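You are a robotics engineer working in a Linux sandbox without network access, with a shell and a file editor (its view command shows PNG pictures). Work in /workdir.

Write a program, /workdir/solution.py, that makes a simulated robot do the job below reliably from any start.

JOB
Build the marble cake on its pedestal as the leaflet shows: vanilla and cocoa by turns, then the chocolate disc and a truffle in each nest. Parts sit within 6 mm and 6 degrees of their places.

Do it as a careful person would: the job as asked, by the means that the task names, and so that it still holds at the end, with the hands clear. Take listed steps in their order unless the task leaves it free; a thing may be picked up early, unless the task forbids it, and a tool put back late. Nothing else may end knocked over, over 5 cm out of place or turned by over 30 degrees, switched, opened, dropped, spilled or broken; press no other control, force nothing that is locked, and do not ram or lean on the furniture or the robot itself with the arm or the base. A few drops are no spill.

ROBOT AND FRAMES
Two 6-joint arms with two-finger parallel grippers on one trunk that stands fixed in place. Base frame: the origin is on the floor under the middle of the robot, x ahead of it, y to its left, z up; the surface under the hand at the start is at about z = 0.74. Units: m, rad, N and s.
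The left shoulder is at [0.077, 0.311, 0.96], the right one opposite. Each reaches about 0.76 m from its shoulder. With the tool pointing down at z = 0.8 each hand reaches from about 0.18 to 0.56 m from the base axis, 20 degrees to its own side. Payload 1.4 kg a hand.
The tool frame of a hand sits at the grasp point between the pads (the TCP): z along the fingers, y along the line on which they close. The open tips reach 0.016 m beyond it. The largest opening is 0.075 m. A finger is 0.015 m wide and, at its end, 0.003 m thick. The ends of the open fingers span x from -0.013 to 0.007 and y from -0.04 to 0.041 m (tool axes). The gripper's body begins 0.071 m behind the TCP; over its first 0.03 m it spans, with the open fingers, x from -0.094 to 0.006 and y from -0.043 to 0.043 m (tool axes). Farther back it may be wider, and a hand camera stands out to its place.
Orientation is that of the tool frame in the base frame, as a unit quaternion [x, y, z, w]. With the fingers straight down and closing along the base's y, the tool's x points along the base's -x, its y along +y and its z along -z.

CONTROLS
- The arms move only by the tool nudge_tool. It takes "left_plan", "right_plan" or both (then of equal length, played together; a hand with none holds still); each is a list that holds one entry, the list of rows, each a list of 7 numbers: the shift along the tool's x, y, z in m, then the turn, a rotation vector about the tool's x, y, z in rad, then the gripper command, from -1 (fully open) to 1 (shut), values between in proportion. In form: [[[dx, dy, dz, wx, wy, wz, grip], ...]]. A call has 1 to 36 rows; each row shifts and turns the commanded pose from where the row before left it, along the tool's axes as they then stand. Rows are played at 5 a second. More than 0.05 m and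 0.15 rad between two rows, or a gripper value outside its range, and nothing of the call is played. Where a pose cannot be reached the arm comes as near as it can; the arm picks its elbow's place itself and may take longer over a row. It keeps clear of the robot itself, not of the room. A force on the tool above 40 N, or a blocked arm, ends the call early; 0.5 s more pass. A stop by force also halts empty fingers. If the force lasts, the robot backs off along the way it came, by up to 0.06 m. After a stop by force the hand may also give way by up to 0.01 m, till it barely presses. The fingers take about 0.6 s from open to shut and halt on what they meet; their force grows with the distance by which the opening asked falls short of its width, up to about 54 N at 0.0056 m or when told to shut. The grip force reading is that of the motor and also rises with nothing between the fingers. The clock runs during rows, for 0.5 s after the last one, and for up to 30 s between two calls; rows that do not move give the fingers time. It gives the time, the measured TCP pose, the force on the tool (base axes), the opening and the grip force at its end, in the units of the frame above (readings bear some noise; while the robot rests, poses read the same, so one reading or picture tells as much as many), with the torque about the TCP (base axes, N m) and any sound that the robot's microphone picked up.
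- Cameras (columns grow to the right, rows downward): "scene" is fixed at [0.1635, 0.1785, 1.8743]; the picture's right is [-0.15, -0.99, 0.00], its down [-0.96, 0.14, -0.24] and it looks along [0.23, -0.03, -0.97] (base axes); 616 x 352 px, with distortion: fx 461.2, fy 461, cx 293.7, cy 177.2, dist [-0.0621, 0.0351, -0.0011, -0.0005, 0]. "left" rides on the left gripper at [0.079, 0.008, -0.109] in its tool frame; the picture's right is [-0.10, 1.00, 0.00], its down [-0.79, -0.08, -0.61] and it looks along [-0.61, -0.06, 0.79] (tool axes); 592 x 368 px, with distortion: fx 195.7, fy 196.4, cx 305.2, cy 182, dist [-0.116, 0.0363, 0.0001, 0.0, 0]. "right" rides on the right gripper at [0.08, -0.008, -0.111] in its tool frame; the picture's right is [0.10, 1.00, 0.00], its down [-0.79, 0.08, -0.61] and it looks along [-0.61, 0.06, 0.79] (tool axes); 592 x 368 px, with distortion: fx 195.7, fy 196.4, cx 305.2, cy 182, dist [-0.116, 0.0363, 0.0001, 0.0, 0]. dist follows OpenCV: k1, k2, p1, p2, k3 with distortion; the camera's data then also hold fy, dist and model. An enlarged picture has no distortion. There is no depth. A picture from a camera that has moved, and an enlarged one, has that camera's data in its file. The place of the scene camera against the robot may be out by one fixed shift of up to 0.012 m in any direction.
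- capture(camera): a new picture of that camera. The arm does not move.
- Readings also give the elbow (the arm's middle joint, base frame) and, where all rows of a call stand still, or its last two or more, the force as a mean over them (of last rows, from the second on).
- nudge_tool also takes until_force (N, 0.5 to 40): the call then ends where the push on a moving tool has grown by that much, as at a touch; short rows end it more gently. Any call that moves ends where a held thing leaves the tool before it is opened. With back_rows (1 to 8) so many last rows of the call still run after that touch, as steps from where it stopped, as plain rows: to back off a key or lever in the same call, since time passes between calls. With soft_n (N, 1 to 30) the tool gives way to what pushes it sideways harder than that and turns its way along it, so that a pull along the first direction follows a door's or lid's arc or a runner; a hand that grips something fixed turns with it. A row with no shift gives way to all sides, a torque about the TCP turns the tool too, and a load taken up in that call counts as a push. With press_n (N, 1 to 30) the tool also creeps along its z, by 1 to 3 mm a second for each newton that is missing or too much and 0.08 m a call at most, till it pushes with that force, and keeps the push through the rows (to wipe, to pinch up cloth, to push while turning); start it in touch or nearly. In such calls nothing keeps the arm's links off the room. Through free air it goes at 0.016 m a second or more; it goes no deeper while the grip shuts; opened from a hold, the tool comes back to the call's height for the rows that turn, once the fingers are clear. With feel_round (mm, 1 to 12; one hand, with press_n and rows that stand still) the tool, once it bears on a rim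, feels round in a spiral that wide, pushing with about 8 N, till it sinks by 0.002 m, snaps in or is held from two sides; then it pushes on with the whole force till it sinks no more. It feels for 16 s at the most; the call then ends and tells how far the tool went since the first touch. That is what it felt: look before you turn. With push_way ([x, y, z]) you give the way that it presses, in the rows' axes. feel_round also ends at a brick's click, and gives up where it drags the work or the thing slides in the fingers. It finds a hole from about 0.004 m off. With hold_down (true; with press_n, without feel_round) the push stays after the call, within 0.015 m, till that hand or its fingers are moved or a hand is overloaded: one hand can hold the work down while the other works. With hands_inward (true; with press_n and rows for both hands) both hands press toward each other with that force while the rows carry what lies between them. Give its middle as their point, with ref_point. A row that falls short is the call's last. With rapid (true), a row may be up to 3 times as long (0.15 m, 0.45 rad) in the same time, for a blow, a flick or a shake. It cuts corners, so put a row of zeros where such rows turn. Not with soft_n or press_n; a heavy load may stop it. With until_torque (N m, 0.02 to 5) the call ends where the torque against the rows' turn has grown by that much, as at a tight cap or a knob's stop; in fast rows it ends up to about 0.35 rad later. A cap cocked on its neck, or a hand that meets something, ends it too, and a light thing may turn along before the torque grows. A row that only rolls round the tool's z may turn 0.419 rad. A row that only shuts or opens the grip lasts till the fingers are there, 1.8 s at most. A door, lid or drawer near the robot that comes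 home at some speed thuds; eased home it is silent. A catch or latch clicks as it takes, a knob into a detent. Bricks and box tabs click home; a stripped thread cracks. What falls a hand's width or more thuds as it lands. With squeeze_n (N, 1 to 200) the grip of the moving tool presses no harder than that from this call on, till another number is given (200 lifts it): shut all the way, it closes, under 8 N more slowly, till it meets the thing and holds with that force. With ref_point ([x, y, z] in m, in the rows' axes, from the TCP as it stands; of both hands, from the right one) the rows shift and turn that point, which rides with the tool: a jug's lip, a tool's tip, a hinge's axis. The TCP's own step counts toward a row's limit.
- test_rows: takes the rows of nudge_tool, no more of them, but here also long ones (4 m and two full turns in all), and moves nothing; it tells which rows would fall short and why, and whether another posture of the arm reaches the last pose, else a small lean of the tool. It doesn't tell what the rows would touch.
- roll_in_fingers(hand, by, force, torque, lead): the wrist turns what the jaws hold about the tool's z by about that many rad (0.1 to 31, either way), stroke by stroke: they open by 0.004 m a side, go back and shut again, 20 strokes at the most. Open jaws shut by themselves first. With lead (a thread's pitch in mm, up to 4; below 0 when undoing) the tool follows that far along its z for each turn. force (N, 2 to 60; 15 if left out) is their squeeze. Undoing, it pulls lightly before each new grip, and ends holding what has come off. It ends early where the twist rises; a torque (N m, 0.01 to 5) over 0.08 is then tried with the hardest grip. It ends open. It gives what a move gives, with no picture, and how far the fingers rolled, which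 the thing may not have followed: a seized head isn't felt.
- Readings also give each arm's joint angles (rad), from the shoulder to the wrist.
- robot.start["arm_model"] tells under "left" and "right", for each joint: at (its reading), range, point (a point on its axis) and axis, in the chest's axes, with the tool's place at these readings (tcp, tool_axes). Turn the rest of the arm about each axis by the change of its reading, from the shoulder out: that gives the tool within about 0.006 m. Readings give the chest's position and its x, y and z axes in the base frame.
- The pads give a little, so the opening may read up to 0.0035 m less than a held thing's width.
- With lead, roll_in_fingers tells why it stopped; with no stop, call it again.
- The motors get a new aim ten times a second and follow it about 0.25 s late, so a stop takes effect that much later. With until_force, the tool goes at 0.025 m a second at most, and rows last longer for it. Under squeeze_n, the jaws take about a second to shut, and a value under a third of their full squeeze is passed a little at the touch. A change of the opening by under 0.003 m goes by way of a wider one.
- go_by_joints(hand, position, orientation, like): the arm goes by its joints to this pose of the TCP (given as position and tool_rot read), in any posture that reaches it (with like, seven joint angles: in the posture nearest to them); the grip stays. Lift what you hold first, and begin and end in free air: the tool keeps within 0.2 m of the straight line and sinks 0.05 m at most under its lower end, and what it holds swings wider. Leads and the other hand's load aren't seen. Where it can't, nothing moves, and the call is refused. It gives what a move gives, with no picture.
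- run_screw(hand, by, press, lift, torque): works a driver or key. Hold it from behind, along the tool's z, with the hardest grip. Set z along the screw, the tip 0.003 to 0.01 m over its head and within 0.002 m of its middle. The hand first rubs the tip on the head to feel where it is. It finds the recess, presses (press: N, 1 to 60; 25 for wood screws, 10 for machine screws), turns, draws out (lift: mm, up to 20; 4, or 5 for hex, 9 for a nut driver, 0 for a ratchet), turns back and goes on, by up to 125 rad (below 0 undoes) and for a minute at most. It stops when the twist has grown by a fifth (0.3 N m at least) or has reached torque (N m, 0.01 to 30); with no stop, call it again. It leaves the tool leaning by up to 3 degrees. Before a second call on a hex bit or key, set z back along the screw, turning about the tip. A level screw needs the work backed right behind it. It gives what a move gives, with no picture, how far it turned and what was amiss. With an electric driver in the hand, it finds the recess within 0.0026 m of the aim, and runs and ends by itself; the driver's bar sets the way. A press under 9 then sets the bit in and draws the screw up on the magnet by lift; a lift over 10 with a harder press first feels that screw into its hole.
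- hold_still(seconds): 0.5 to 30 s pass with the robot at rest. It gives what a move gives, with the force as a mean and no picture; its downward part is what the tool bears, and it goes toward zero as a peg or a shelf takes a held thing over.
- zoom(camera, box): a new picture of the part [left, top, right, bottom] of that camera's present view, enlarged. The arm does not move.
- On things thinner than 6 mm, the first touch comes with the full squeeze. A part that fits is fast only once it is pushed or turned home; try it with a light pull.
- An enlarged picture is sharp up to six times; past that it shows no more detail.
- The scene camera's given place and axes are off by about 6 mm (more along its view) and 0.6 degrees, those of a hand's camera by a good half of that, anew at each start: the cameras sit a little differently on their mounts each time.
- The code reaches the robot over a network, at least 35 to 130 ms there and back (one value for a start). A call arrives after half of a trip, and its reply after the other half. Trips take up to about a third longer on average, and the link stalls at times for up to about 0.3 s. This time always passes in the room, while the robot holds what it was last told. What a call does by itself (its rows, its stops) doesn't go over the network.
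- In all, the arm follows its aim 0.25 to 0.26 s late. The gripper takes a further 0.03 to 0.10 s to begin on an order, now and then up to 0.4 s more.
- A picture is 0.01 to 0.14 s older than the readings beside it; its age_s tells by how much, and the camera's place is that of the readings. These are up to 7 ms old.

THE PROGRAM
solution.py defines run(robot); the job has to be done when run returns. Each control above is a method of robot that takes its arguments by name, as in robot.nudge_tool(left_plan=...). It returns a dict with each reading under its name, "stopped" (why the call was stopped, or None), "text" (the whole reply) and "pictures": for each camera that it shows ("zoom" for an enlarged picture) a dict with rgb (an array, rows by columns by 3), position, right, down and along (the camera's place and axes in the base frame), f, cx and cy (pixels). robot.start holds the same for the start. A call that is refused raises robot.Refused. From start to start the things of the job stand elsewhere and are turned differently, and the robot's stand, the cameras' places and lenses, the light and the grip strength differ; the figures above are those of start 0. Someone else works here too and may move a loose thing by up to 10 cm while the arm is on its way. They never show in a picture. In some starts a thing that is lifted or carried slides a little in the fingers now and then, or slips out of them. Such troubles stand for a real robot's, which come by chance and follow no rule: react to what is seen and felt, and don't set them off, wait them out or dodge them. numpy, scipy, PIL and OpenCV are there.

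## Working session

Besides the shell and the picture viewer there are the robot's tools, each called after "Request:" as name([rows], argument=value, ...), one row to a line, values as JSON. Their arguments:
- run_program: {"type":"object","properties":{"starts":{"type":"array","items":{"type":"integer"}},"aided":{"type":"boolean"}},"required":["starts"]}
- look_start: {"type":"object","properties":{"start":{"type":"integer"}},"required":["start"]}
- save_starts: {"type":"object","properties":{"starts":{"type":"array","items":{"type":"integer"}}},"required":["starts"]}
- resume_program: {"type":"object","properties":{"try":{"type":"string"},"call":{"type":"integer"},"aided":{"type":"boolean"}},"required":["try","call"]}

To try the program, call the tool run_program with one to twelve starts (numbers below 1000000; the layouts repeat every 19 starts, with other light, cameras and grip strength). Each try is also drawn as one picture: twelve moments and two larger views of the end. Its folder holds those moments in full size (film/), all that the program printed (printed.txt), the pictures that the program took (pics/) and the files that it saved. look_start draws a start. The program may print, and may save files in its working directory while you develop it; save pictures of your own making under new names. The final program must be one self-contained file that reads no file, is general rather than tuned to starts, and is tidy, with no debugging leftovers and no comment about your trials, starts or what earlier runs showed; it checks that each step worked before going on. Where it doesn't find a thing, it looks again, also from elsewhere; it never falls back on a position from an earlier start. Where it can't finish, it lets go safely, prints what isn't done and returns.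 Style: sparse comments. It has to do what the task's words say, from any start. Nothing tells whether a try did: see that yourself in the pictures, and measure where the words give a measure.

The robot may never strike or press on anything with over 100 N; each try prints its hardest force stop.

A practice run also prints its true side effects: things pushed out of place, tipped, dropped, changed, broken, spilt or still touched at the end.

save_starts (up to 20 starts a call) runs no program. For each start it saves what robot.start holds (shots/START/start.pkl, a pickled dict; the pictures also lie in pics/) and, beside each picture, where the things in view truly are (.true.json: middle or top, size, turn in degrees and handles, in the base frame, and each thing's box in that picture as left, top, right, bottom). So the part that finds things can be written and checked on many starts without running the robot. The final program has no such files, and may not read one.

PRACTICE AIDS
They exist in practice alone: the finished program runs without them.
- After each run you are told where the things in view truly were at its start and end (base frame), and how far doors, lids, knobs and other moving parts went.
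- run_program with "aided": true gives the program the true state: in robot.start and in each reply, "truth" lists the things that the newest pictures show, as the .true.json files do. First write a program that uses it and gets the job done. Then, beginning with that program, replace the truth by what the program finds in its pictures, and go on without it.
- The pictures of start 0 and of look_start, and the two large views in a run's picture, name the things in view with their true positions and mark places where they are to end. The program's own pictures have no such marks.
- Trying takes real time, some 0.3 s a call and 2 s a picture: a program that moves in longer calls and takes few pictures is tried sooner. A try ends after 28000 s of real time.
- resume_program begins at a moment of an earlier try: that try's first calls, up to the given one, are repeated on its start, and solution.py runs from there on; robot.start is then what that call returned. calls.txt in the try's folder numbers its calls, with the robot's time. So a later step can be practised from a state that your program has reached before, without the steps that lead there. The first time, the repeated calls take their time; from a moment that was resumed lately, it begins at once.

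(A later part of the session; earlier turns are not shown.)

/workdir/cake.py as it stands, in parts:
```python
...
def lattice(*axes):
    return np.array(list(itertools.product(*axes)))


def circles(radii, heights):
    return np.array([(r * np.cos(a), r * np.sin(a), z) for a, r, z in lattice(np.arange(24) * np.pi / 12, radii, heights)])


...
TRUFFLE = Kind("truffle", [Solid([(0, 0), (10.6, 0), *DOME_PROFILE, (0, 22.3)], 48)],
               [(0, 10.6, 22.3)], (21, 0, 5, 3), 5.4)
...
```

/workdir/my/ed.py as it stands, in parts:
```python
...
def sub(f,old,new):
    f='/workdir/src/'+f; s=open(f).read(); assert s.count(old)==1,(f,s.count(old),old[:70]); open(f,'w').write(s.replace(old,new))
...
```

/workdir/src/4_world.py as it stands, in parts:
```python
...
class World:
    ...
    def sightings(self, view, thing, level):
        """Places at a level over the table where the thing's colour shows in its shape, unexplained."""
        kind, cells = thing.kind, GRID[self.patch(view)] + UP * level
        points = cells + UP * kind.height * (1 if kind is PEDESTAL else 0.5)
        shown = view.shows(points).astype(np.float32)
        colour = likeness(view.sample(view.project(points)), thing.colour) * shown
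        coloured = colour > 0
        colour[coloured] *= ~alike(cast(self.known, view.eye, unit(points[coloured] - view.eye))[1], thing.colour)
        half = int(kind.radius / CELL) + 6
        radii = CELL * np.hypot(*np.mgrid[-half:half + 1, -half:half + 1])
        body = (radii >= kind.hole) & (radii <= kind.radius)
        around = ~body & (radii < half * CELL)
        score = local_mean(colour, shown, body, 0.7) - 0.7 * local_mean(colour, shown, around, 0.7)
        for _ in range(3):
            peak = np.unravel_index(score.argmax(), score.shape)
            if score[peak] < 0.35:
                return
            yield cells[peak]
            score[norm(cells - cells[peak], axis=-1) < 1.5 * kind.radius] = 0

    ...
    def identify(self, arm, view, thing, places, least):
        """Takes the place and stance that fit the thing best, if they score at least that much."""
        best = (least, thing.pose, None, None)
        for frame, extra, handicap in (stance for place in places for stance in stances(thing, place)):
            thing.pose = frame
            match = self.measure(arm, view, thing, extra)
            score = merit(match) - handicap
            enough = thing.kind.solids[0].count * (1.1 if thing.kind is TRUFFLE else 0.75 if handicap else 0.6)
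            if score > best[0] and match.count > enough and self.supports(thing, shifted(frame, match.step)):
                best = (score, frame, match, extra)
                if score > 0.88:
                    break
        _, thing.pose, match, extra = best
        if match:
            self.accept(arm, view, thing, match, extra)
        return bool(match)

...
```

```bash
cd /workdir && cat src/5_job.py
```

```text
# The job. Tolerances are for a twist: across twice, height, tilt twice, turn.

SQUEEZE = 16
FINGER_ROOM, RELEASE_ROOM = 0.014, 0.009
AT_GRASP = np.array([0.0015, 0.0015, 0.0012, 0.035, 0.035, 0.06])
OVER_SEAT = np.array([0.001, 0.001, 0.002, 0.03, 0.03, 0.06])
AT_RELEASE = np.array([0.0011, 0.0011, 0.0013, 0.035, 0.035, 0.06])
TRIES = 8
# Places to look from: the hand, its swing and its distance from the shoulder.
LOOKOUTS = [("left", -0.6, 0.39), ("left", 0.0, 0.27), ("left", 0.5, 0.39),
            ("right", 0.6, 0.39), ("right", 0.3, 0.27), ("right", -0.05, 0.39),
            ("right", 0.25, 0.39), ("right", 0.75, 0.29), ("left", 0.7, 0.26), ("left", 0.9, 0.39),
            ("left", -0.1, 0.39), ("left", -0.7, 0.29), ("right", -0.3, 0.27), ("right", -0.45, 0.39)]
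PARKED = {"left": 0.2, "right": -0.2}
Grasp = namedtuple("Grasp", "cost tool anchor tilt plunge")
COST = attrgetter("cost")


def pad_anchor(tilt, depth):
    """Middle of the pads at a depth above their lowest corner, with the tool tilted outward."""
    x, _, z = (PAD @ ry(tilt)).T
    lowest, level = z.argmax(), z.max() - depth
    ends = [np.interp(level, z[side], x[side]) for side in (slice(lowest + 1), slice(None, lowest - 1, -1))]
    return ry(tilt) @ [np.mean(ends), 0, level]


def footing(kind, hold):
    """What a held part is set down on: its underside, or an edge if the hand cannot turn it quite upright."""
    tilt = np.arctan2(-hold[0, 2], -hold[2, 2])
    if -0.55 < tilt < 0.92:
        return hold
    short = np.clip(tilt, -0.55, 0.7) - tilt
    axes = ry(short) @ hold[:3, :3]
    return pose(axes, hold[:3, 3] - axes[:, 2] * kind.radius * abs(np.sin(short)))


class Baker:
    def __init__(self, robot):
        self.left, self.right = Arm(robot, "left"), Arm(robot, "right")
        self.world = World([self.left, self.right])
        self.tries = Counter()

    # What belongs where

    def misfit(self, part, index):
        """How far the part is from its seat, as a share of what the job allows."""
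        if part not in self.world.standing:
            return np.inf
        shift = norm(twist(part.pose, self.world.seat_near(index, part.pose))[:3])
        turn = np.angle(complex(*part.pose[:2, 0]) ** len(NESTS)) / len(NESTS) if part.kind is DISC else 0
        return max(shift / 0.006, np.degrees(np.hypot(lean(part.pose), turn)) / 6)

    def choices(self):
        return list(filter(self.world.is_due, self.world.standing))

    def review(self):
        """Counts as built just those parts that were seen in their places."""
        built = self.world.built
        built[:] = [part for i, part in enumerate(built) if part.kind is not TRUFFLE or self.misfit(part, i) < 1]
        for part in self.choices():
            if self.world.is_due(part) and self.misfit(part, len(built)) < min(0.5 + 0.1 * self.tries[len(built)], 1):
                built.append(part)

    # Planning

    def pose_cost(self, arm, tool, hand, skip):
        q = arm.solve(tool)
        room = min(arm.chain.room(q), arm.chain.room(arm.solve(raised(tool, 0.04))))
        if room < 0.03 or q[2] > 2.5:
            return np.inf
        points = arm.chain.bulk(tool, hand)
        gaps = self.world.gaps(points, skip)
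        if gaps.min() < -0.002 or points[:, 2].min() < TABLE - 0.003:
            return np.inf
        return 3 * np.sum(ramp(gaps, 0.012, 0) ** 2) + ramp(room, 0.3, 0) ** 2 + 0.3 * q[5] ** 2 + q[4] ** 2

    def best_turn(self, arm, part, hold, seat):
        """The cost and the turn about the seat's axis with which the part is best put there."""
        count = len(NESTS) if part.kind is DISC else 24
        hand, foot = hand_points(part.kind.width + RELEASE_ROOM), footing(part.kind, hold)
        turns = [pose(rz(k * 2 * np.pi / count)) for k in range(count)]
        costs = [self.pose_cost(arm, seat @ turn @ inv(foot), hand, part) for turn in turns]
        return min(costs) + 30 * lean(inv(foot) @ hold) ** 2, turns[np.argmin(costs)]

    def best_grasp(self, arm, part, seat, near=None):
        """The best way to take the part to that seat, preferring a tool pose like the one given."""
        kind, best = part.kind, Grasp(np.inf, None, None, 0, 0)
        opening = kind.width + FINGER_ROOM
        hand = hand_points(opening)
        swept = [(x, sign * y, 0.016) for x in (-0.008, -0.001, 0.006) for sign in (-1, 1)
                 for y in np.linspace(kind.width / 2, opening / 2 + 0.003, 4)]
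        from_rim = self.world.rim_distances()
        tilts, slants = [0.1, 0.0, 0.2, 0.3, 0.4, 0.5, 0.6, 0.7, 0.8], [0]
        if part.lies:
            stand = pose(rz(bearing(part.pose[:3, 2])), apply(part.pose, 0.35 * kind.height * UP))
            rolls, depth, plunge = (0, np.pi), 0.005, kind.radius + 0.005
            tilts += [-0.15, -0.3, -0.45, -0.55]
            seat = self.free_spot(arm, part)
        else:
            axes = leaning(part.pose[:3, 2]) @ rz(bearing(part.centre - arm.chain.base))
            stand = pose(axes, apply(part.pose, (kind.tips + kind.depth) * UP))
            rolls, depth, plunge = np.arange(-1.75, 1.8, 0.25), kind.depth, kind.top - kind.tips
            slants += [0.15, 0.3] if kind is TRUFFLE else []

        def option(tilt, slant, side, roll):
            axes = stand[:3, :3] @ rz(roll) @ rx(-slant * np.sign(roll)) @ ry(-tilt) @ DOWN
            anchor = pad_anchor(tilt, depth)
            tool = pose(axes, apply(stand, slant * kind.radius * UP) + side * axes[:, 1] - axes @ anchor)
            tips = apply(tool, swept)
            cells = np.clip((tips - GRID[0, 0])[:, :2] / CELL + 0.5, 0, np.array(from_rim.shape) - 1).astype(int)
            on_rim = ramp(from_rim[tuple(cells.T)], 0.006, 0) * ramp(tips[:, 2] - TABLE, 0.018, TRAY_RIM)
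            cost = 8 * ((tilt - 0.1) ** 2 + slant ** 2) + on_rim.max() + 15 * on_rim.mean()
            cost += 0 if near is None else ramp(norm(twist(tool, near) / np.repeat([0.03, 0.3], 3)), 0, 1)
            return Grasp(cost + self.pose_cost(arm, tool, hand, part), tool, anchor, tilt, plunge)

        for tilt, slant, side in itertools.product(tilts, slants, {-kind.off_axis, kind.off_axis}):
            if 8 * ((tilt - 0.1) ** 2 + slant ** 2) > best.cost:
                continue
            options = sorted((option(tilt, slant, side, roll) for roll in rolls), key=COST)
            for grasp in options[:4 if kind is DISC or part.lies else 1]:
                if grasp.cost < best.cost:
                    cost = grasp.cost + self.best_turn(arm, part, inv(grasp.tool) @ part.pose, seat)[0]
                    best = min(best, grasp._replace(cost=cost), key=COST)
        return best

    def free_spot(self, arm, part):
        """A bare place on the table that this hand and the left one reach."""
        smooth = (self.world.ground < 0.2).astype(np.uint8)
        room = CELL * cv2.distanceTransform(np.pad(smooth, 1), cv2.DIST_L2, 3)[1:-1, 1:-1] - part.kind.radius
        cost = 20 * ramp(room, 0.012, -0.01) + 3 * ramp(GRID[..., 0], 0.32, 0.2)
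        for thing in self.world.standing:
            if thing is not part:
                gap = cell_distances(thing.centre) - thing.kind.radius - part.kind.radius
                cost += 10 * ramp(gap, 0.05, 0) ** 3 + 100 * ramp(gap, 0.01, 0)
        for base in (self.left.chain.base, arm.chain.base):
            cost += 300 * np.maximum(abs(cell_distances(base) - 0.34) - 0.03, 0) ** 2
        return pose(origin=GRID[np.unravel_index(cost.argmin(), cost.shape)] + TRAY_FLOOR * UP)

    def clearance(self, arm, tool):
        """How far the hand in that pose and what it holds are from the standing things and from the table."""
        points = hand_points(max(arm.gap, arm.opening))
        if arm.held:
            points = np.vstack([points, apply(arm.hold, arm.held.kind.faces)])
        points = arm.chain.bulk(tool, points)
        return self.world.gaps(points).min(), points[:, 2].min() - TABLE

    # Moves

    def travel(self, arm, goal):
        """Swings the hand to the goal, as high as it must to pass over everything."""
        first, last = arm.links, arm.solve(goal)
        count = int(max(abs(last - first).max() / 0.1, norm(twist(goal, arm.tool)[:3]) / 0.025)) + 2
        way = [arm.tool_at(first + (last - first) * share) for share in np.linspace(0, 1, count)]
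        lifts = np.zeros(count)
        for i in range(1, count - 1):
            lifts[i] = max(TRAY_RIM + 0.012 - self.clearance(arm, way[i])[1], 0)
            while lifts[i] < 0.25 and self.clearance(arm, raised(way[i], lifts[i]))[0] < 0.016:
                lifts[i] += 0.005
        rows_apart = np.maximum(abs(np.arange(count) - np.arange(count)[:, None]) - 1, 0)
        lifts = np.max(lifts - 0.02 * rows_apart, 1)
        way = ([raised(way[0], lift) for lift in np.arange(0.015, lifts[0], 0.015)]
               + [raised(tool, lift) for tool, lift in zip(way, lifts)][int(lifts[0] == 0):]
               + [raised(way[-1], lift) for lift in np.arange(0, lifts[-1], 0.015)[::-1]])
        arm.drive([arm.solve(tool) for tool in way])

    def overlook(self, arm, swing, out):
        axes = rz(swing)
        place = [*(arm.chain.base + out * axes[:, 0])[:2], TABLE + 0.2]
        self.travel(arm, pose(axes @ ry(0.39 - out) @ DOWN, place))

    def make_way(self, for_arm):
        other = self.right if for_arm is self.left else self.left
        if other.q[0] / PARKED[other.side] < -0.5:
            self.overlook(other, PARKED[other.side], 0.3)

    def lookouts(self, frame):
        arm = self.left if frame[1, 3] > -0.03 else self.right
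        way = frame[:2, 3] - arm.chain.base[:2]
        return [(arm.side, bearing(way) + aside, np.clip(norm(way) - 0.02, 0.26, 0.39)) for aside in (-0.2, 0.2)]

    def look_from(self, side, swing, out):
        arm = getattr(self, side)
        self.make_way(arm)
        self.overlook(arm, swing, out)
        self.world.look(arm, WIDE)

    def search(self):
        """Looks where missing things were last seen, then all over the table, until all are found."""
        world = self.world
        lost = [thing.last_pose for thing in world.things if thing.pose is None and thing.last_pose is not None]
        for lookout in itertools.chain(*map(self.lookouts, lost), LOOKOUTS):
            if world.known != world.things:
                self.look_from(*lookout)

    def pick(self, arm, part, seat):
        kind, world = part.kind, self.world
        self.make_way(arm)
        arm.gap = kind.width + FINGER_ROOM
        grasp = None
        for attempt in range(5):
            if part.pose is None:
                raise Setback(f"the {part} is not where it was")
            grasp = self.best_grasp(arm, part, seat, grasp and grasp.tool)
            if grasp.tool is None:
                part.forget()
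                raise Setback(f"the {arm.side} hand has no way to take the {part}")
            hover = raised(grasp.tool, grasp.plunge + 0.022)
            if attempt and arm.within(np.eye(4), hover, np.repeat([0.012, 0.12], 3)):
                break
            self.travel(arm, hover)
            world.look(arm, WIDE)
        else:
            raise Setback(f"the hand did not get over the {part}")
        pads = pose(origin=grasp.anchor)
        on_part = inv(part.pose) @ grasp.tool @ pads
        arm.settle(pads, raised(part.pose @ on_part, grasp.plunge + 0.005), 2 * AT_GRASP, 4)
        world.look(arm, WIDE if kind.radius > 0.03 else CLOSE)
        if part.pose is None or not arm.within(pads, part.pose @ on_part, np.array([0.005, 0.005, 0.04] + [0.25] * 3)):
            raise Setback(f"the {part} is not where it was")
        arm.settle(pads, raised(part.pose @ on_part, 0.002), AT_GRASP, 1)
        arm.settle(pads, part.pose @ on_part, AT_GRASP, 7)
        if not arm.within(pads, part.pose @ on_part, 2.5 * AT_GRASP):
            raise Setback(f"the fingers did not get round the {part}")
        arm.set_gap(0, squeeze_n=SQUEEZE)
        if not -0.005 < arm.opening - kind.width < 0.0015:
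            world.doubt([part])
            raise Setback(f"the fingers missed the {part} or took more than it")
        world.vacate(part)
        arm.held, arm.hold, arm.hold_lost = part, inv(arm.tool) @ part.pose, False
        arm.hold[1, 3] -= (arm.hold @ on_part)[1, 3]
        lever = carried(arm.hold[:3, 3] - grasp.anchor)
        arm.hold_cov = lever @ np.diag(np.square([0.001, 0.0007, 0.0007, 0.025, 0.02, 0.04])) @ lever.T
        arm.glide(raised(arm.tool, 0.025))
        self.check_hold(arm)

    def check_hold(self, arm):
        part, was_lost = arm.held, arm.hold_lost
        if not arm.grips:
            raise Setback(f"the {part} has slipped from the fingers")
        self.world.look(arm, CLOSE if part.kind is TRUFFLE else WIDE)
        if arm.hold_lost and not was_lost:
            raise Setback(f"the {part} has turned in the fingers")

    def place(self, arm, seat, rim):
        """Lowers the held part into seat(), past a rim of that height, and lets go."""
        part, world, deep = arm.held, self.world, rim > 0.01
        nested = world.built[len(world.built) // 3 * 3:] if rim else []

        def foot():
            return footing(part.kind, arm.hold)

        def release_height():
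            tips = apply(inv(foot()), hand_points(arm.opening))[:, 2].min()
            return max(rim + (0.005 if deep else 0.003) - tips, 0.0013)

        def goal(height):
            return raised(seat() @ turn, height)

        cost, turn = self.best_turn(arm, part, arm.hold, raised(seat(), release_height()))
        if cost == np.inf:
            raise Setback(f"the {arm.side} hand has no way to put down the {part}")
        self.travel(arm, goal(rim + 0.02) @ inv(foot()))
        self.check_hold(arm)
        for _ in range(4):
            if self.pose_cost(arm, goal(rim + 0.0035) @ inv(foot()), hand_points(arm.opening), part) == np.inf:
                raise Setback(f"the {arm.side} hand has no room to put down the {part}")
            arm.settle(foot(), goal(rim + 0.0035), OVER_SEAT, 6 if rim else 1)
            self.check_hold(arm)
            if arm.within(foot(), goal(rim + 0.0035), OVER_SEAT * (1.3 if rim else 3)):
                break
        else:
            raise Setback(f"the {part} did not come to rest over its place")
        end = goal(release_height())
        if deep:
            arm.settle(foot(), goal(rim - 0.008), OVER_SEAT, 1)
            if (arm.tool @ foot())[2, 3] > goal(rim - 0.003)[2, 3]:
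                raise Setback(f"the {part} caught on the rim")
            end[:2, 3] = world.pedestal.pose[:2, 3]  # draws a layer that lies off centre back to the middle
        arm.settle(foot(), end, AT_RELEASE, 6)
        world.doubt(nested)
        self.check_hold(arm)
        end[2, 3] = goal(release_height())[2, 3]
        arm.settle(foot(), end, 1.7 * AT_RELEASE, 3)
        if not arm.within(foot(), end, 3 * AT_RELEASE):
            raise Setback(f"the {part} did not go into its place")
        self.release(arm)
        world.put(part, pose(goal(0)[:3, :3], [*part.pose[:2, 3], goal(0)[2, 3]]), spread(0.002, 0.001, 0.02, 0.05))
        world.doubt(nested)
        world.look(arm, WIDE)

    @staticmethod
    def release(arm):
        kind = arm.held.kind
        top = apply(arm.tool @ arm.hold, circles([kind.radius], (0, kind.top)))[:, 2].max()
        arm.set_gap(kind.width + RELEASE_ROOM)
        arm.held = None
        arm.glide(raised(arm.tool, top + 0.02 - apply(arm.tool, hand_points(arm.gap))[:, 2].min()))

    def put_aside(self, arm):
        spot = self.free_spot(arm, arm.held)
        self.make_way(arm)
        self.place(arm, lambda: spot, 0)

    def free(self, arm):
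        """Gets a hand clear and empty after a setback."""
        if arm.gap == 0:
            arm.set_gap(0)
            if arm.held and not arm.grips:
                arm.held.pose = arm.tool @ arm.hold
                arm.held.forget()
                arm.held = None
            if not arm.held:
                arm.set_gap(arm.opening + RELEASE_ROOM)
        if min(self.clearance(arm, arm.tool)) < 0.02:
            arm.glide(raised(arm.tool, 0.04))
        if not arm.aim_known:
            arm.take_aim()
        if arm.held:
            self.put_aside(arm)

    # The course of the work

    def fetch(self, part, seat):
        """Gets the part into the left hand, by way of the right one if it lies far off."""
        grasp = self.best_grasp(self.left, part, seat)
        if part.pose[1, 3] < 0.1 and (grasp.tool is None or grasp.tilt > 0.35 or part.lies):
            spot = self.free_spot(self.right, part)
            if self.best_grasp(self.right, part, spot).cost < grasp.cost:
                self.pick(self.right, part, spot)
                self.put_aside(self.right)
        self.pick(self.left, part, seat)

    def add(self, index):
        kind, left = RECIPE[index][0], self.left
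        if not self.choices():
            raise Setback(f"the {Thing(*RECIPE[index])} was not found")
        part = min(self.choices(), key=lambda thing: (thing.ground[2] < TABLE + 0.02, self.tries[thing] // 3,
                                                      norm(thing.centre - left.chain.base)))
        self.tries[part] += 1
        seat = self.world.vacancies()[0]
        self.fetch(part, raised(seat, max(kind.rim - kind.tips + 0.003, 0)))
        if footing(kind, left.hold) is left.hold:
            self.place(left, lambda: self.world.seat_near(index, seat), kind.rim)
        else:
            self.put_aside(left)

    def step(self, hands_free):
        """Adds the next part or looks the finished cake over; tells whether it is done."""
        built = self.world.built
        index = len(built)
        for arm in (self.right, self.left):
            if not hands_free:
                self.free(arm)
            if not arm.calibrated:
                arm.calibrate()
        self.search()
        if index == len(RECIPE) or (built and self.tries[index] > 2):
            for lookout in self.lookouts(self.world.pedestal.pose):
                self.look_from(*lookout)
        self.review()
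        if len(built) < len(RECIPE):
            self.add(len(built))
            self.review()
            return False
        return index == len(RECIPE)

    def build(self):
        built, hands_free, done, trouble = self.world.built, False, False, None
        while not done and self.tries[len(built)] < TRIES:
            self.tries[len(built)] += 1
            try:
                done, hands_free = self.step(hands_free), True
                trouble = "a part would not stay in its place"
            except Setback as setback:
                hands_free, trouble = False, setback
        if len(built) < len(RECIPE):
            missing = ", ".join(str(Thing(*entry)) for entry in RECIPE[len(built):])
            print(f"Stopped, as {trouble}. Not in place: {missing}.")
        for index, part in enumerate(built):
            if self.misfit(part, index) > 1:
                print(f"Part {index + 1}, the {part}, is out of place.")

    def withdraw(self, arm):
        """Parks the hand; what it cannot put aside is lowered onto whatever lies beneath it."""
        with suppress(Setback):
            self.free(arm)
        with suppress(Setback):
            if arm.held:
                low = arm.tool
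                while min(self.clearance(arm, low)) > 0.005:
                    low = raised(low, -0.002)
                arm.glide(low)
        with suppress(Setback):
            if arm.held:
                self.release(arm)
            self.overlook(arm, PARKED[arm.side], 0.3)


def run(robot):
    baker = Baker(robot)
    try:
        baker.build()
    finally:
        baker.withdraw(baker.right)
        baker.withdraw(baker.left)
```

```bash
cd /workdir && cat src/2_vis.py src/3_arm.py; cat mk.sh; cat my/ev.sh; cat my/ed.py
```

```text
# Seeing.

WIDE, CLOSE = [130, 0, 480, 218], [195, 85, 415, 222]
PINKNESS = np.array([10.0, -20.0, 10.0])  # weighs a step in pink above a nest's step in brightness
Outline = namedtuple("Outline", "points normals inner outer")
Match = namedtuple("Match", "step prior cov share count")


def white_level(rgb):
    """The colour that the light grey table has in this camera."""
    pixels = rgb[::3, ::3].reshape(-1, 3) + 1.0
    hues = np.log(pixels[:, :2] / pixels[:, 1:])
    bright = (pixels[:, 1] > np.median(pixels[:, 1])) & (pixels.max(1) < 250)
    hue = np.array([0.08, 0.08])
    for width in (0.25, 0.12, 0.06, 0.06):
        off = norm(hues - hue, axis=1)
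        grey = bright & (off <= max(width, np.percentile(off[bright], 10)))
        hue = np.median(hues[grey], 0)
    return np.median(pixels[grey, 1]) * np.exp([hue[0], 0, -hue[1]])


def likeness(pixels, colour):
    """From 0 to 1, how well white-balanced pixels fit a colour."""
    logs = np.log(pixels + 0.02)
    red, yellow, level = logs[..., 0] - logs[..., 1], logs[..., 1] - logs[..., 2], pixels[..., 1]
    if colour == VANILLA:
        return ramp(yellow, 0.22, 0.42) * ramp(yellow - 1.3 * red, 0, 0.15)
    if colour == COCOA:
        brown = ramp(1.3 * red - yellow, -0.05, 0.1) * ramp(yellow / np.maximum(red, 0.1), 0, 0.2)
        return ramp(red, 0.14, 0.28) * brown * ramp(level, 0.6, 0.45)
    if colour == MARBLED:
        return np.maximum(likeness(pixels, COCOA), ramp(level, 0.42, 0.3))
    if colour == PINK:
        return ramp(red - 1.3 * np.maximum(yellow, 0), 0.03, 0.35)
    if colour == BLUE:
        return ramp(-red - yellow, 0.12, 0.28)
    return ramp(pixels.max(-1), 0.5, 0.4) * ramp(np.hypot(red, yellow), 0.25, 0.15)


def alike(a, b):
    return np.where(a == MARBLED, COCOA, a) == np.where(b == MARBLED, COCOA, b)


def camera_pose(picture):
    left, _, right = np.linalg.svd(np.transpose([picture["right"], picture["down"], picture["along"]]))
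    return pose(left @ right, picture["position"])


def cast(things, eye, rays):
    """Depth, colour and index of the thing that each ray meets first."""
    depth, colour, owner = np.full(len(rays), np.inf), np.full(len(rays), PLAIN), np.full(len(rays), -1)
    for i, thing in enumerate(things):
        axes = thing.pose[:3, :3]
        local_eye, local_rays = (eye - thing.pose[:3, 3]) @ axes, rays @ axes
        for solid in thing.kind.solids:
            hit = solid.cast(local_eye, local_rays)
            first = hit < depth
            depth[first], owner[first] = hit[first], i
            colour[first] = PLAIN if solid.plain else thing.colour
    return depth, colour, owner


class View:
    """An enlarged picture of a hand camera."""

    def __init__(self, picture, white, frame):
        self.image = (picture["rgb"] / white).astype(np.float32)
        self.focal, self.centre = picture["f"], np.array([picture["cx"], picture["cy"]]) - 0.5
        self.pose = frame
        self.hidden = np.ones(self.image.shape[:2], np.uint8)
        self.hidden[3:-3, 3:-3] = 0

    @property
    def eye(self):
        return self.pose[:3, 3]

    def project(self, points):
        local = (points - self.eye) @ self.pose[:3, :3]
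        return self.centre + self.focal * local[..., :2] / np.maximum(local[..., 2:], 0.005)

    def hide(self, points, margin):
        hull = cv2.convexHull(np.round(self.project(points)).astype(np.int32))
        cv2.fillConvexPoly(self.hidden, hull, 1)
        cv2.polylines(self.hidden, [hull], True, 1, int(2 * margin * self.focal) + 1)

    def shows(self, points):
        pixels = np.clip(np.round(self.project(points)), 0, np.array(self.hidden.shape[::-1]) - 1).astype(int)
        return self.hidden[pixels[..., 1], pixels[..., 0]] == 0

    def sample(self, pixels):
        return cv2.remap(self.image, pixels.astype(np.float32), None, cv2.INTER_LINEAR,
                         borderMode=cv2.BORDER_REPLICATE)

    def outline(self, thing, frame, others):
        """The colour edges that the thing would show in that pose."""
        trial = Thing(thing.kind, thing.colour)
        trial.pose = frame
        contours = [solid.contour(apply(inv(frame), self.eye)) for solid in thing.kind.solids]
        points, normals = (np.vstack(column) for column in zip(*contours))
        points, normals = apply(frame, points), normals @ frame[:3, :3].T
        shown = self.shows(points)
        points, normals, n = points[shown], normals[shown], shown.sum()
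        distance = norm(points - self.eye, axis=1)
        probe = np.maximum(3e-4, 1.5 * distance / self.focal)
        rays = unit(np.vstack([points - probe[:, None] * normals, points + probe[:, None] * normals]) - self.eye)
        depth, colour, owner = cast([trial] + [other for other in others if other is not thing], self.eye, rays)
        free = depth[n:] > distance - 0.0015 - 2 * probe
        keep = (owner[:n] == 0) & free & ~alike(colour[:n], colour[n:])
        return Outline(points[keep], normals[keep], colour[:n][keep], colour[n:][keep])

    def finger_outline(self, tool, opening):
        points, ways = [], []
        counts = (20, 6, 2, 16, 12) if opening > 0.03 else (0, 0, 2, 16, 12)
        for sign in (-1, 1):
            corners = apply(tool, (FINGER_EDGE + [0, opening / 2, 0]) * [1, sign, 1])
            for a, b, count in zip(corners, corners[1:], counts):
                points += [a + (b - a) * (i + 1) / (count + 1) for i in range(count)]
                ways += [sign * (b - a)] * count
        points = np.array(points)
        normals = unit(np.cross(ways, points - self.eye))
        return Outline(points, normals, np.full(len(points), BLACK), np.full(len(points), PLAIN))

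    def edges(self, outline, reach):
        """For each outline point: the offset of its edge, a pixel's size there and whether it was found."""
        pixels = self.project(outline.points)
        across = (self.project(outline.points + 1e-4 * outline.normals) - pixels) / 1e-4
        size = 1 / norm(across, axis=1)
        half = int(np.clip(reach / np.median(size), 2, 60)) + 5
        steps = np.arange(-half, half + 1)
        strips = self.sample(pixels[:, None] + steps[:, None] * unit(across)[:, None])
        inside = np.zeros(strips.shape[:2], np.float32)
        key = np.where(outline.inner != PLAIN, outline.inner, outline.outer)
        for colour in np.unique(key):
            inside[key == colour] = likeness(strips[key == colour], colour)
        inside[outline.inner == PLAIN] *= -1
        fall = cv2.filter2D(inside, -1, np.array([[0.25, 0.45, 0.3, 0, -0.3, -0.45, -0.25]]))
        gradient = np.gradient(strips, axis=1)
        slope = norm(gradient, axis=2)
        slope[key == PINK] += np.maximum(-gradient[key == PINK] @ PINKNESS, 0)
        score = np.maximum(fall, 0) * np.sqrt(slope) * (1 - 0.4 * (steps / half) ** 2)
        rows, best = np.arange(len(pixels)), score[:, 4:-4].argmax(1) + 4
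        found = fall[rows, best] > 0.3
        best += np.argmax([slope[rows, best + d] for d in (-1, 0, 1)], 0) - 1
        before, peak, after = (slope[rows, best + d] for d in (-1, 0, 1))
        fraction = np.clip((before - after) / np.minimum(before - 2 * peak + after, -1e-6) / 2, -0.7, 0.7)
        return (steps[best] + fraction) * size, size, found

    def fit(self, outline_at, start, prior, radius):
        """The twist from start that lays an outline on its edges, with the share of them that agree."""
        spread = np.sqrt(np.diag(prior))
        reach = np.clip(3 * max(*spread[:3], *(radius * spread[3:5])), 0.002, min(radius, 0.025))
        known = np.zeros((7, 7))
        known[:6, :6], known[6, 6] = inv(prior), 1.5e-4 ** -2  # the seventh unknown widens the outline
        step = np.zeros(6)
        for _ in range(7):
            frame = shifted(start, step)
            outline = outline_at(frame)
            if len(outline.points) < 12:
                return Match(step, prior, prior, 0.0, 0)
            offsets, size, found = self.edges(outline, reach)
            levers = np.cross(outline.points - frame[:3, 3], outline.normals)
            slopes = np.c_[outline.normals, levers, np.ones(len(size))]
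            change = np.zeros(7)
            for scale in (1, 0.6, 0.35, 0.2, 0.2):
                misfit = (offsets - slopes @ change) / np.maximum(scale * reach, 0.8 * size)
                weights = found / ((1 + misfit ** 2) * 2 * np.hypot(size, 3e-4)) ** 2
                information = slopes.T @ (slopes * weights[:, None]) + known
                change = np.linalg.solve(information, slopes.T @ (weights * offsets) - known[:, :6] @ step)
            step = twist(shifted(frame, change[:6]), start)
            if reach <= 0.002 and abs(slopes @ change).max() < 0.001:
                break
            reach = max(reach / 2, 0.002)
        agree = found & (abs(offsets - slopes @ change) < 1.2 * size + 4e-4)
        return Match(step, prior, inv(information)[:6, :6], agree.mean(), len(agree))


# Moving.

# For each joint: how far it stops short of its command, its shortest slip, and its link's play.
SLACK = np.array([6, 22, 15, 14, 12, 14]) / 1000
SLIP = np.array([2.5, 6, 4, 7, 7, 7]) / 1000
PLAY = np.array([2.7, 1.7, 0.3, 1.2, 2.5, 1.7]) / 1000
AIM_SCATTER = 0.0009
# Spread of the reading errors: joint zeros, tool twist, base twist, sag and a part that drifts.
DRIFT = np.repeat([0.0005, 0.002], 3)
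ARM_ERRORS = np.r_[0.015, 0.015, 0.015, 0.045, 0.025, 0.015, 0.002, 0.002, 0.002, 0.008, 0.008, 0.06,
                   0.008, 0.004, 0.004, 0.005, 0.015, 0.005, 0.025, 0.035, 0.05, DRIFT]


class Chain:
    """An arm as its motors read it: swing, shoulder, elbow, wrist pitch, wrist sway and roll."""

    JOINTS = [0, 1, 3, 4, 5, 6]

    def __init__(self, start, side):
        model = start["arm_model"][side]
        points = np.array(model["point"])[self.JOINTS] + start["chest position"]
        axes = np.array(model["axis"])[self.JOINTS]
        tool = pose(np.transpose(model["tool_axes"]), np.add(model["tcp"], start["chest position"]))
        wrist = points[5] + axes[5] * ((points[4] - points[5]) @ axes[5])
        self.base = np.r_[points[0, :2], points[1, 2]]
        self.links = norm(np.diff([self.base, *points[1:4], wrist], axis=0), axis=1)
        self.wrist = apply(inv(tool), wrist)
        q = self.joints(tool)
        signs = np.sign(np.sum(axes * self.forward(q)[1][3:].T, 1))
        travel = (np.array(model["range"]).T - model["at"])[:, self.JOINTS]
        self.low, self.high = np.sort(q + signs * travel, 0) + [[0.04], [-0.04]]
        self.low[2] = 0.45

    def joints(self, tool):
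        offset, upper, fore, hand = self.links
        x, y, z = apply(tool, self.wrist) - self.base
        swing = np.arctan2(y, x)
        m = rz(-swing) @ tool[:3, :3] @ DOWN
        pitch, sway, roll = np.arctan2(m[0, 2], m[2, 2]), -np.arcsin(m[1, 2]), np.arctan2(m[1, 0], m[1, 1])
        out, up = np.hypot(x, y) - offset + hand * np.sin(pitch), z + hand * np.cos(pitch)
        elbow = np.arccos(np.clip((out ** 2 + up ** 2 - upper ** 2 - fore ** 2) / (2 * upper * fore), -1, 0.9))
        shoulder = np.arctan2(out, up) - np.arctan2(fore * np.sin(elbow), upper + fore * np.cos(elbow))
        return np.array([swing, shoulder, elbow, pitch - shoulder - elbow, sway, roll])

    def forward(self, q):
        """The tool's pose and its twist for a turn of each joint."""
        swing, pitch = rz(q[0]), q[1:4].sum()
        angles = np.array([np.pi / 2, q[1], q[1] + q[2], pitch + np.pi])
        links = np.outer(self.links * np.sin(angles), swing[:, 0]) + np.outer(self.links * np.cos(angles), UP)
        points = self.base + np.cumsum(links, 0)
        pitched = swing @ ry(pitch)
        axes = pitched @ rx(q[4]) @ rz(q[5]) @ DOWN
        tcp = points[3] - axes @ self.wrist
        hinges = np.array([UP, swing[:, 1], swing[:, 1], swing[:, 1], pitched[:, 0], -axes[:, 2]])
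        levers = tcp - np.array([self.base, *points, points[3]])
        return pose(axes, tcp), np.hstack([np.cross(hinges, levers), hinges]).T

    def bulk(self, tool, hand):
        """Points of the hand, given in the tool frame, and of the wrist's motor, in the base frame."""
        q = self.joints(tool)
        wrist = pose(rz(q[0]) @ ry(q[1:4].sum()), apply(tool, self.wrist))
        return np.vstack([apply(tool, hand), apply(wrist, MOTOR)])

    def room(self, q):
        """How far the joints are from their nearest limit."""
        return min((q - self.low).min(), (self.high - q).min())


class Arm:
    def __init__(self, robot, side):
        self.robot, self.side = robot, side
        self.chain = Chain(robot.start, side)
        self.errors = np.zeros(len(ARM_ERRORS))
        self.slack, self.lessons = np.array([SLACK, SLACK]), np.ones((2, 6))
        self.slot = self.held = self.hold = self.hold_cov = None
        self.gap = self.opening = 0.075
        self.aim = self.reading(robot.start)
        self.aim_known = self.calibrated = self.hold_lost = False
        self.q = self.q_seen = self.chain.joints(self.aim)
        picture = robot.start["pictures"][side]
        self.white = white_level(picture["rgb"])
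        self.mount = self.given_mount = inv(self.aim) @ camera_pose(picture)

    def reading(self, reply):
        axes = Rotation.from_quat(reply[self.side + "_tool_rot"]).as_matrix()
        return pose(axes, reply[self.side + "_position"])

    def note(self, reply):
        self.q = self.chain.joints(self.reading(reply))
        self.opening = reply[self.side + "_opening"]

    def error_model(self, q):
        """The pose that is read at q, and the tool's twist for each reading error."""
        read, joints = self.chain.forward(q)
        upper, fore = self.chain.links[1:3] * np.sin([q[1], q[1] + q[2]])
        hand = -0.065 * np.sin(q[1:4].sum())
        sag = joints[:, 1:4] * [1.5 * upper + fore + hand, fore + hand, hand]
        tool, base = np.kron(np.eye(2), read[:3, :3]), carried(read[:3, 3] - self.chain.base)
        return read, np.hstack([joints, tool, base, sag, np.eye(6)])

    def tool_at(self, q):
        read, effects = self.error_model(q)
        return shifted(read, effects @ self.errors)

    def solve(self, tool):
        q = self.chain.joints(tool)
        for _ in range(2):
            q = self.chain.joints(shifted(tool, -self.error_model(q)[1] @ self.errors))
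        return q

    @property
    def lead(self):
        return self.chain.joints(self.aim) - self.q

    @property
    def links(self):
        return self.q - PLAY * np.clip(self.lead / SLACK, -1, 1)

    @property
    def tool(self):
        return self.tool_at(self.links)

    @property
    def grips(self):
        return abs(self.opening - self.held.kind.width) < 0.005

    def call(self, control, **arguments):
        try:
            return control(**arguments)
        except self.robot.Refused as refusal:
            self.aim_known = False
            raise Setback(f"a call for the {self.side} arm was refused: {refusal}") from refusal

    def picture(self, box):
        picture = self.call(self.robot.zoom, camera=self.side, box=box)["pictures"]["zoom"]
        self.q = self.chain.joints(camera_pose(picture) @ inv(self.given_mount))
        return View(picture, self.white, self.mount)

    def calibrate(self):
        """Finds the camera's place on the hand from the edges of the fingers."""
        cov = np.diag(np.square([0.002, 0.002, 0.005, 0.004, 0.004, 0.004]))
        to_tool = carried(-self.mount[:3, 3]) @ np.kron(np.eye(2), self.mount[:3, :3])
        cov = to_tool @ cov @ to_tool.T
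        for gap in (0.075, 0.045, 0.012):
            self.set_gap(gap)
            view = self.picture(CLOSE)
            match = view.fit(lambda tool: view.finger_outline(tool, gap), np.eye(4), cov, 0.005)
            if match.share > 0.5:
                self.mount, cov = inv(shifted(np.eye(4), match.step)) @ self.mount, match.cov
        self.calibrated = True

    def take_aim(self):
        """Makes the commanded pose known by giving it outright; the hand must be in free air."""
        self.aim = self.chain.forward(np.clip(self.q, self.chain.low, self.chain.high))[0]
        self.note(self.call(self.robot.go_by_joints, hand=self.side, position=self.aim[:3, 3].tolist(),
                            orientation=Rotation.from_matrix(self.aim[:3, :3]).as_quat().tolist()))
        self.aim_known = True

    def play(self, aims, **options):
        for first in range(0, len(aims), 36):
            rows = []
            for aim in aims[first:first + 36]:
                rows.append([*twist(inv(self.aim) @ aim, np.eye(4)).tolist(), float(1 - self.gap / 0.0375)])
                self.aim = aim
            reply = self.call(self.robot.nudge_tool, **{self.side + "_plan": [rows]}, **options)
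            self.note(reply)
            if reply["stopped"] or "out of reach" in reply["text"]:
                self.aim, self.aim_known = self.reading(reply), False
                raise Setback(f"the {self.side} arm stopped: {reply['stopped'] or 'out of reach'}")

    def set_gap(self, gap, **options):
        self.gap = min(gap, 0.075)
        self.play([self.aim] * 3, **options)

    def drive(self, waypoints):
        """Takes the links through the waypoints, each joint's command leading by its friction."""
        joints, before, q = np.arange(6), self.q, self.links
        lead = np.clip(self.lead, -0.3 * self.slack[0], 0.3 * self.slack[1]) + self.q - q
        commands, moved = [self.chain.joints(self.aim)], np.zeros(6)
        for target in waypoints:
            way = np.sign(target - q) * (abs(target - q) > 1e-4)
            moved = np.where(way, way, moved)
            lead = np.where(way, way * (self.slack[(way > 0) * 1, joints] + PLAY), lead)
            if len(commands) == 1 and len(waypoints) > 1:
                commands.append(q + lead * np.where(way, 0.8, 1))
            commands.append(target + lead)
            q = target
        commands, aims = np.clip(commands, self.chain.low, self.chain.high), []
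        for a, b in zip(commands, commands[1:]):
            step = twist(self.chain.forward(b)[0], self.chain.forward(a)[0])
            count = int(max(norm(step[:3]) / 0.04, norm(step[3:]) / 0.13, abs(b - a).max() / 0.15)) + 1
            aims += [self.chain.forward(a + (b - a) * (i + 1) / count)[0] for i in range(count)]
        self.play(aims + aims[-1:])
        for j in np.nonzero(moved)[0]:
            case = int(moved[j] > 0), j
            self.lessons[case] += 1
            surplus = np.clip(self.lead[j] * moved[j] - self.slack[case], -0.015, 0.015)
            stuck = abs(self.q[j] - before[j]) < SLIP[j] / 3
            self.slack[case] += SLIP[j] / 6 if stuck else surplus / min(self.lessons[case], 5)
        self.slack = np.clip(self.slack, SLACK / 5, 1.5 * SLACK + 0.006)

    def glide(self, tool, stride=0.01):
        """A short straight move."""
        start = self.tool
        way = twist(tool, start)
        count = int(max(norm(way[:3]) / stride, norm(way[3:]) / 0.08)) + 1
        self.drive([self.solve(shifted(start, way * (i + 1) / count)) for i in range(count)])

    def adjust(self, point, goal, tolerance):
        """Steps a frame that rides on the tool to the goal, by the joints that add the least scatter."""
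        q, tool = self.links, self.tool
        error = twist(goal, tool @ point)
        jacobian = self.chain.forward(q)[1]
        slopes = carried(tool[:3, :3] @ point[:3, 3]) @ jacobian / tolerance[:, None]
        scatter = np.c_[AIM_SCATTER * inv(jacobian)[:, :3], np.diag(0.35 * SLIP)]

        def turns(used, wanted):
            chosen = slopes * used
            return np.linalg.solve(chosen.T @ chosen + 25 * np.eye(6), chosen.T @ wanted)

        def plan(used):
            step = turns(used, error / tolerance)
            for _ in range(2):
                short = used & (abs(step) < SLIP)
                step, used = np.where(short, np.sign(step) * SLIP, step), used & ~short
                step += turns(used, error / tolerance - slopes @ step)
            return step

        def expected_miss(step):
            miss = np.c_[error / tolerance - slopes @ step, (slopes * (step != 0)) @ scatter]
            return np.sum(miss ** 2) + 25 * step @ step

        subsets = np.array(list(itertools.product((False, True), repeat=6)))[1:]
        step = min(map(plan, subsets), key=expected_miss)
        rest = twist(goal, self.tool_at(q + step) @ point)
        step += turns(abs(step) > SLIP, rest / tolerance)
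        count = int(norm(error[:3]) / 0.005) + 1
        self.drive([q + step * (i + 1) / count for i in range(count)])

    def within(self, point, goal, tolerance):
        error = twist(goal, self.tool @ point) / tolerance
        return max(norm(error[:2]), abs(error[2]), norm(error[3:5]), abs(error[5])) < 1

    def settle(self, point, goal, tolerance, tries):
        for done in range(tries):
            if self.within(point, goal, tolerance * (1 + 0.06 * done)):
                break
            self.adjust(point, goal, tolerance)


cd /workdir; cat src/[1-9]_*.py > cake.py; cat cake.py src/dev.py > cakedev.py
cat > solution.py <<'F'
import os, sys
os.environ['OPENBLAS_NUM_THREADS']='1'
sys.path.insert(0,'/workdir')
from cakedev import run
F
python -c "import cakedev"
# events of runs
cd /workdir/runs; for r in "$@"; do for d in $r*; do echo "== $d"; python - $d <<'P'
import re,sys
for l in open(sys.argv[1]+'/log.txt'):
    h=' '.join(l.split()[1:2])
    if ' look ' in l:
        e=re.findall(r'LOST \w+|STANCE \w+ \S+(?:.*\+\w+\[[^\]]*\])?',l)
        if e: print(h,*[re.sub(r' \w+\*?:\S+','',x) for x in e])
    elif re.search('SETBACK|TEXT|REFUSED|CHAOS|Error',l) and 'test drop' not in l: print(' '.join(l.split()[1:])[:170])
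P
cat $d/printed.txt; done; done
import re
def sub(f,old,new):
    f='/workdir/src/'+f; s=open(f).read(); assert s.count(old)==1,(f,s.count(old),old[:70]); open(f,'w').write(s.replace(old,new))
def method(f,name,new):
    f='/workdir/src/'+f; s=open(f).read()
    m=list(re.finditer(r'^    def %s\(.*?\n(?=\n    (?:def |@|# )|\n\n\S|\n*\Z)'%name,s,re.S|re.M)); assert len(m)==1,(name,len(m))
    open(f,'w').write(s[:m[0].start()]+new.strip('\n')+'\n'+s[m[0].end():])
```

```bash
cd /workdir && cat > my/e40.py <<'E'
from ed import *
sub('1_geo.py','''    return np.array([(r * np.cos(a), r * np.sin(a), z) for a, r, z in lattice(np.arange(24) * np.pi / 12, radii, heights)])
''','''    angle, radius, height = lattice(np.arange(24) * np.pi / 12, radii, heights).T
    return np.c_[radius * np.cos(angle), radius * np.sin(angle), height]
''')
sub('4_world.py','''        for _ in range(3):
            peak =''','''        for _ in range(6 if kind is TRUFFLE else 3):
            peak =''')
sub('4_world.py','''        best = (least, thing.pose, None, None)
''','''        best = (least, thing.pose, None, None)
        rolled = thing.kind is TRUFFLE and thing.last_pose is not None  # only its whole outline tells its stance
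''')
sub('4_world.py','''(1.1 if thing.kind is TRUFFLE else 0.75''','''(1.1 if rolled else 0.75''')
E
cd my && python e40.py && cd .. && sh mk.sh && awk 'length>120' cake.py; ls my; cat src/dev.py; cat my/push.py
```

```text
__pycache__
a.png
b.png
carve.py
e40.py
ed.py
ev.sh
evalfind.py
evalheld.py
evalpink.py
evalstance.py
ex.py
f1.py
f2.py
foot.py
fr.py
fr2.py
fr3.py
g1.py
g2.py
g3.py
g4.py
g5.py
gm.py
held.py
kin.py
lay.py
lg.sh
mont.py
moved.py
mv.py
nest.py
p1.py
plot.py
pose_0_left.pkl
pose_0_right.pkl
pose_15_left.pkl
pose_15_right.pkl
pose_5_left.pkl
pose_5_right.pkl
pose_9_left.pkl
pose_9_right.pkl
push.py
show.py
slides.py
src_009
t1.py
tr.py
v1.py
vis.py


# ---- development logging (not part of the final program) ----
import os, time, pickle, traceback
np.set_printoptions(precision=1, suppress=True, linewidth=200)
cv2.setNumThreads(1)
class Dev: t=0; n=0; f=None; notes=[]; pic=None; depth=0; truth=None
def log(*a):
    Dev.f.write(f'{Dev.t:6.1f} #{Dev.n:<4d}'+'  '*Dev.depth+' '.join(map(str,a))+'\n'); Dev.f.flush()
def short(t): return {'pedestal':'P','large ring':'L','small ring':'s','core':'c','disc':'D','truffle':'t'}[t.kind.name]+{VANILLA:'v',COCOA:'c'}.get(t.colour,'')+str((t.slot.start-54)//6)
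class Proxy:
    def __init__(s,r): s._r=r; s.start=r.start; s.Refused=r.Refused
    def __reduce__(s): return (dict,())
    def __getattr__(s,k):
        if k.startswith('_'): raise AttributeError(k)
        def call(**kw):
            try: r=getattr(s._r,k)(**kw)
            except Exception as e: log('REFUSED',k,e); raise
            Dev.n+=1; Dev.t=r.get('time',Dev.t)
            if k=='zoom': Dev.pic=r['pictures']['zoom']; Dev.truth=r.get('truth')
            else:
                Dev.r=r
                ex=[l for l in r['text'].split('\n') if not l.startswith(('time','left_','right_','chest')) and 'joints allow' not in l]
                if ex or r['stopped']: log('TEXT',r['stopped'],ex)
            return r
        return call
def wrap(cls,name,before=None,after=None,indent=False):
    f=getattr(cls,name)
    def g(*a,**k):
        c=before(*a,**k) if before else None
        Dev.depth+=indent
        try: r=f(*a,**k)
        except Setback as e:
            if not hasattr(e,'seen'): e.seen=1; log('SETBACK',e)
            raise
        finally: Dev.depth-=indent
        if after: after(r,c,*a,**k)
        return r
    setattr(cls,name,g)
def overlay(W,view,rgb,k=1.5):
    im=cv2.resize((255*(rgb/255)**.7).astype(np.uint8),None,fx=k,fy=k,interpolation=cv2.INTER_CUBIC)
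    for t in W.known:
        o=view.outline(t,t.pose,W.known)
        if len(o.points)<2: continue
        r,px,ok=view.edges(o,.002)
        for p,g in zip(view.project(o.points),ok&(abs(r)<1.2*px+4e-4)): cv2.circle(im,tuple(np.round((p+.5)*k-.5).astype(int)),1,(0,255,0) if g else (255,0,255),-1)
    return im
def install():
    def look0(W,arm,box): Dev.notes=[]; Dev.hidden=None; return pickle.dumps(W),arm.errors.copy(),arm.hold,time.process_time(),set(W.known)
    def look1(view,c,W,arm,box):
        e=arm.error_model(arm.q)[1]@(arm.errors-c[1]); cpu=time.process_time()-c[3]
        ch=['+'+short(t)+str(1e3*t.pose[:3,3]) for t in W.known if t not in c[4]]+['LOST '+short(t) for t in c[4] if t.pose is None]
        log('look',arm.side[0],'W' if box is WIDE else 'C','%.1fs'%cpu,1e3*e,*(['hold',1e3*twist(arm.hold,c[2])] if arm.held else []),*Dev.notes,*ch)
        pickle.dump((c[0],arm.side,box is WIDE,Dev.pic,Dev.truth),open(f'look/{Dev.n:03d}.pkl','wb'))
    wrap(World,'look',look0,look1)
    wrap(World,'measure',None,lambda m,c,W,arm,view,t,ex: m.count and Dev.notes.append(f'{short(t)}{"" if ex is STILL else "*"}:{m.share:.2f}/{merit(m):.2f}/{m.count}'.replace('0.','.')))
    def held0(W,arm,view):
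        f=view.fit
        def fit(*a):
            m=f(*a); Dev.notes.append(f'H:{m.share:.2f}/{merit(m):.2f}/{m.count}'.replace('0.','.')); return m
        view.fit=fit
    wrap(World,'follow_held',held0,lambda r,c,W,arm,view: delattr(view,'fit'))
    wrap(Arm,'calibrate',None,lambda r,c,a: log('mount',a.side,1e3*twist(inv(a.given_mount)@a.mount,np.eye(4)),'white',a.white))
    def drive0(a,w): Dev.d=(a.links,w[-1],a.lead); return dict(side=a.side,q=a.q,lead=a.lead,slack=a.slack.copy(),links=a.links,w=np.array(w),held=a.held and a.held.kind.name)
    wrap(Arm,'drive',drive0,lambda r,c,a,w: pickle.dump(dict(c,q1=a.q,lead1=a.lead,links1=a.links,r={k:v for k,v in Dev.r.items() if k!='truth'},n=Dev.n),open('drive.pkl','ab')))
    wrap(Arm,'adjust',lambda a,p,g,t: twist(a.tool@p,g),lambda r,c,a,p,g,t: log('adj',1e3*c,'->',1e3*twist(a.tool@p,g),'want',np.round(1e3*(Dev.d[1]-Dev.d[0])),'miss',1e3*(a.links-Dev.d[1]),'lead',np.round(1e3*Dev.d[2]),np.round(1e3*a.lead)))
    wrap(Arm,'glide',None,lambda r,c,a,T,*k: log('glide',1e3*twist(a.tool,T),'open',a.opening))
    wrap(Arm,'set_gap',None,lambda r,c,a,g,**k: log('gap',round(g,4),a.opening,Dev.r[a.side+'_grip_force']))
    wrap(Baker,'travel',None,lambda r,c,B,a,T: log('travel',a.side[0],1e3*T[:3,3],'err',1e3*twist(a.tool,T),'q',np.round(a.q,2).tolist(),'open',a.opening))
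    wrap(Baker,'best_grasp',lambda *a: time.process_time(),lambda g,c,B,a,p,s,*k: log('grasp',a.side[0],short(p),round(g.cost,2),g.tilt,'%.1fs'%(time.process_time()-c)))
    wrap(World,'identify',lambda W,a,v,t,*l: -1 if t.pose is None else lean(t.pose),lambda r,c,W,a,v,t,*l: r and t.last_pose is not None and Dev.notes.append(f'STANCE {short(t)} {c:.2f}>{lean(t.pose):.2f}'))
    wrap(Baker,'step',lambda B,h: log('STEP',len(B.world.built),B.tries[len(B.world.built)]))
    wrap(Baker,'pick',lambda B,a,p,s: log('PICK',a.side,short(p),1e3*p.pose[:3,3],round(1e3*lean(p.pose))),indent=True)
    wrap(Baker,'place',lambda B,a,s,*k: (log('PLACE',a.side,1e3*s()[:3,3]),a.held)[1],lambda r,p,B,a,s,*k: log('PLACED',short(p),None if p.pose is None else (1e3*(p.pose-s())[:3,3],round(1e3*lean(p.pose)))),indent=True)
def chaos(robot):
    if not os.path.exists('/workdir/my/chaos.txt'): return
    P=eval(open('/workdir/my/chaos.txt').read()); rng=np.random.default_rng(int(1e4*sum(robot.start['left_position']))+P.get('seed',0)); done=Counter()
    travel,drive=Baker.travel,Arm.drive
    def tr(B,arm,goal):
        Dev.cut=arm.held is not None and not done[arm.held] and rng.random()<P.get(short(arm.held)[0],0)
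        travel(B,arm,goal)
    def dr(arm,way):
        if not getattr(Dev,'cut',0): return drive(arm,way)
        Dev.cut=0; done[arm.held]+=1; drive(arm,way[:rng.integers(1,len(way)+1)])
        log('CHAOS drop',short(arm.held),1e3*(arm.tool@arm.hold)[:3,3])
        arm.set_gap(arm.opening+.004); arm.set_gap(0); arm.aim_known=False
        raise Setback('test drop')
    Baker.travel,Arm.drive=tr,dr
real_run=run
def run(robot):
    os.makedirs('look',exist_ok=True); Dev.f=open('log.txt','w'); install(); chaos(robot)
    try: real_run(Proxy(robot))
    except Exception: log(traceback.format_exc()); print(traceback.format_exc()[-80:])
    log('END cpu',time.process_time())
import sys,re,glob,os; sys.path[:0]=['/workdir/my']
from show import *
from multiprocessing import Pool
def drives(run):
    f=open(f'/workdir/runs/{run}/drive.pkl','rb'); D={}
    while True:
        try: d=pickle.load(f); D[d['n']]=d
        except EOFError: return D
def one(run):
    out=[]; log=open(f'/workdir/runs/{run}/log.txt').read(); D=drives(run)
    for m in re.finditer(r'#(\d+) +PLACED ([sc])',log):
        n=int(m[1]); W,arm,box,pic,t0=load(run,n-3); t1=load(run,n)[4]; W.map_ground=lambda v:None; W.look(arm,box)
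        if arm.side!='left' or arm.held.pose[2,3]<.77: continue
        ring=W.built[-1]; tips=apply(arm.tool,hand_points(arm.opening))[:,2].min()-ring.pose[2,3]-.028
        sink=arm.tool_at(D[n-1]['links'])[:3,3]-arm.tool[:3,3]
        nm='large' if m[2]=='s' else 'small'
        g=lambda T: min([t for t in T if t['name'].startswith(nm) and 'tray' not in t['name']],key=lambda t:norm(t['centre']-ring.centre))['centre']
        held=min([t for t in t0 if ('small' if m[2]=='s' else 'core') in t['name'] and 'tray' not in t['name']],key=lambda t:norm(t['centre']-arm.held.centre))['centre']
        d=np.subtract(g(t1),g(t0)); dz=(held[2]-g(t0)[2])-(arm.held.centre[2]-ring.centre[2])
        out.append((run[:3]+run[9:],n,m[2],1e3*tips,1e3*sink,1e3*norm(d[:2]),1e3*dz))
    return out
if __name__=='__main__':
    runs=[r.split('/')[-1] for p in sys.argv[1:] for r in sorted(glob.glob(f'/workdir/runs/{p}*'))]
    R=sum(Pool(2).map(one,runs),[]); print(len(R),'sink std',np.std([r[4] for r in R],0),'dz',np.mean([r[6] for r in R]),np.std([r[6] for r in R]))
    for r in sorted(R,key=lambda r:r[3]+r[4][2]):
        if r[5]>1.5 or r[3]+r[4][2]<1.7: print(*r[:3],'tips %.1f'%r[3],'sink',r[4],'push %.1f true-est %.1f'%r[5:])
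```

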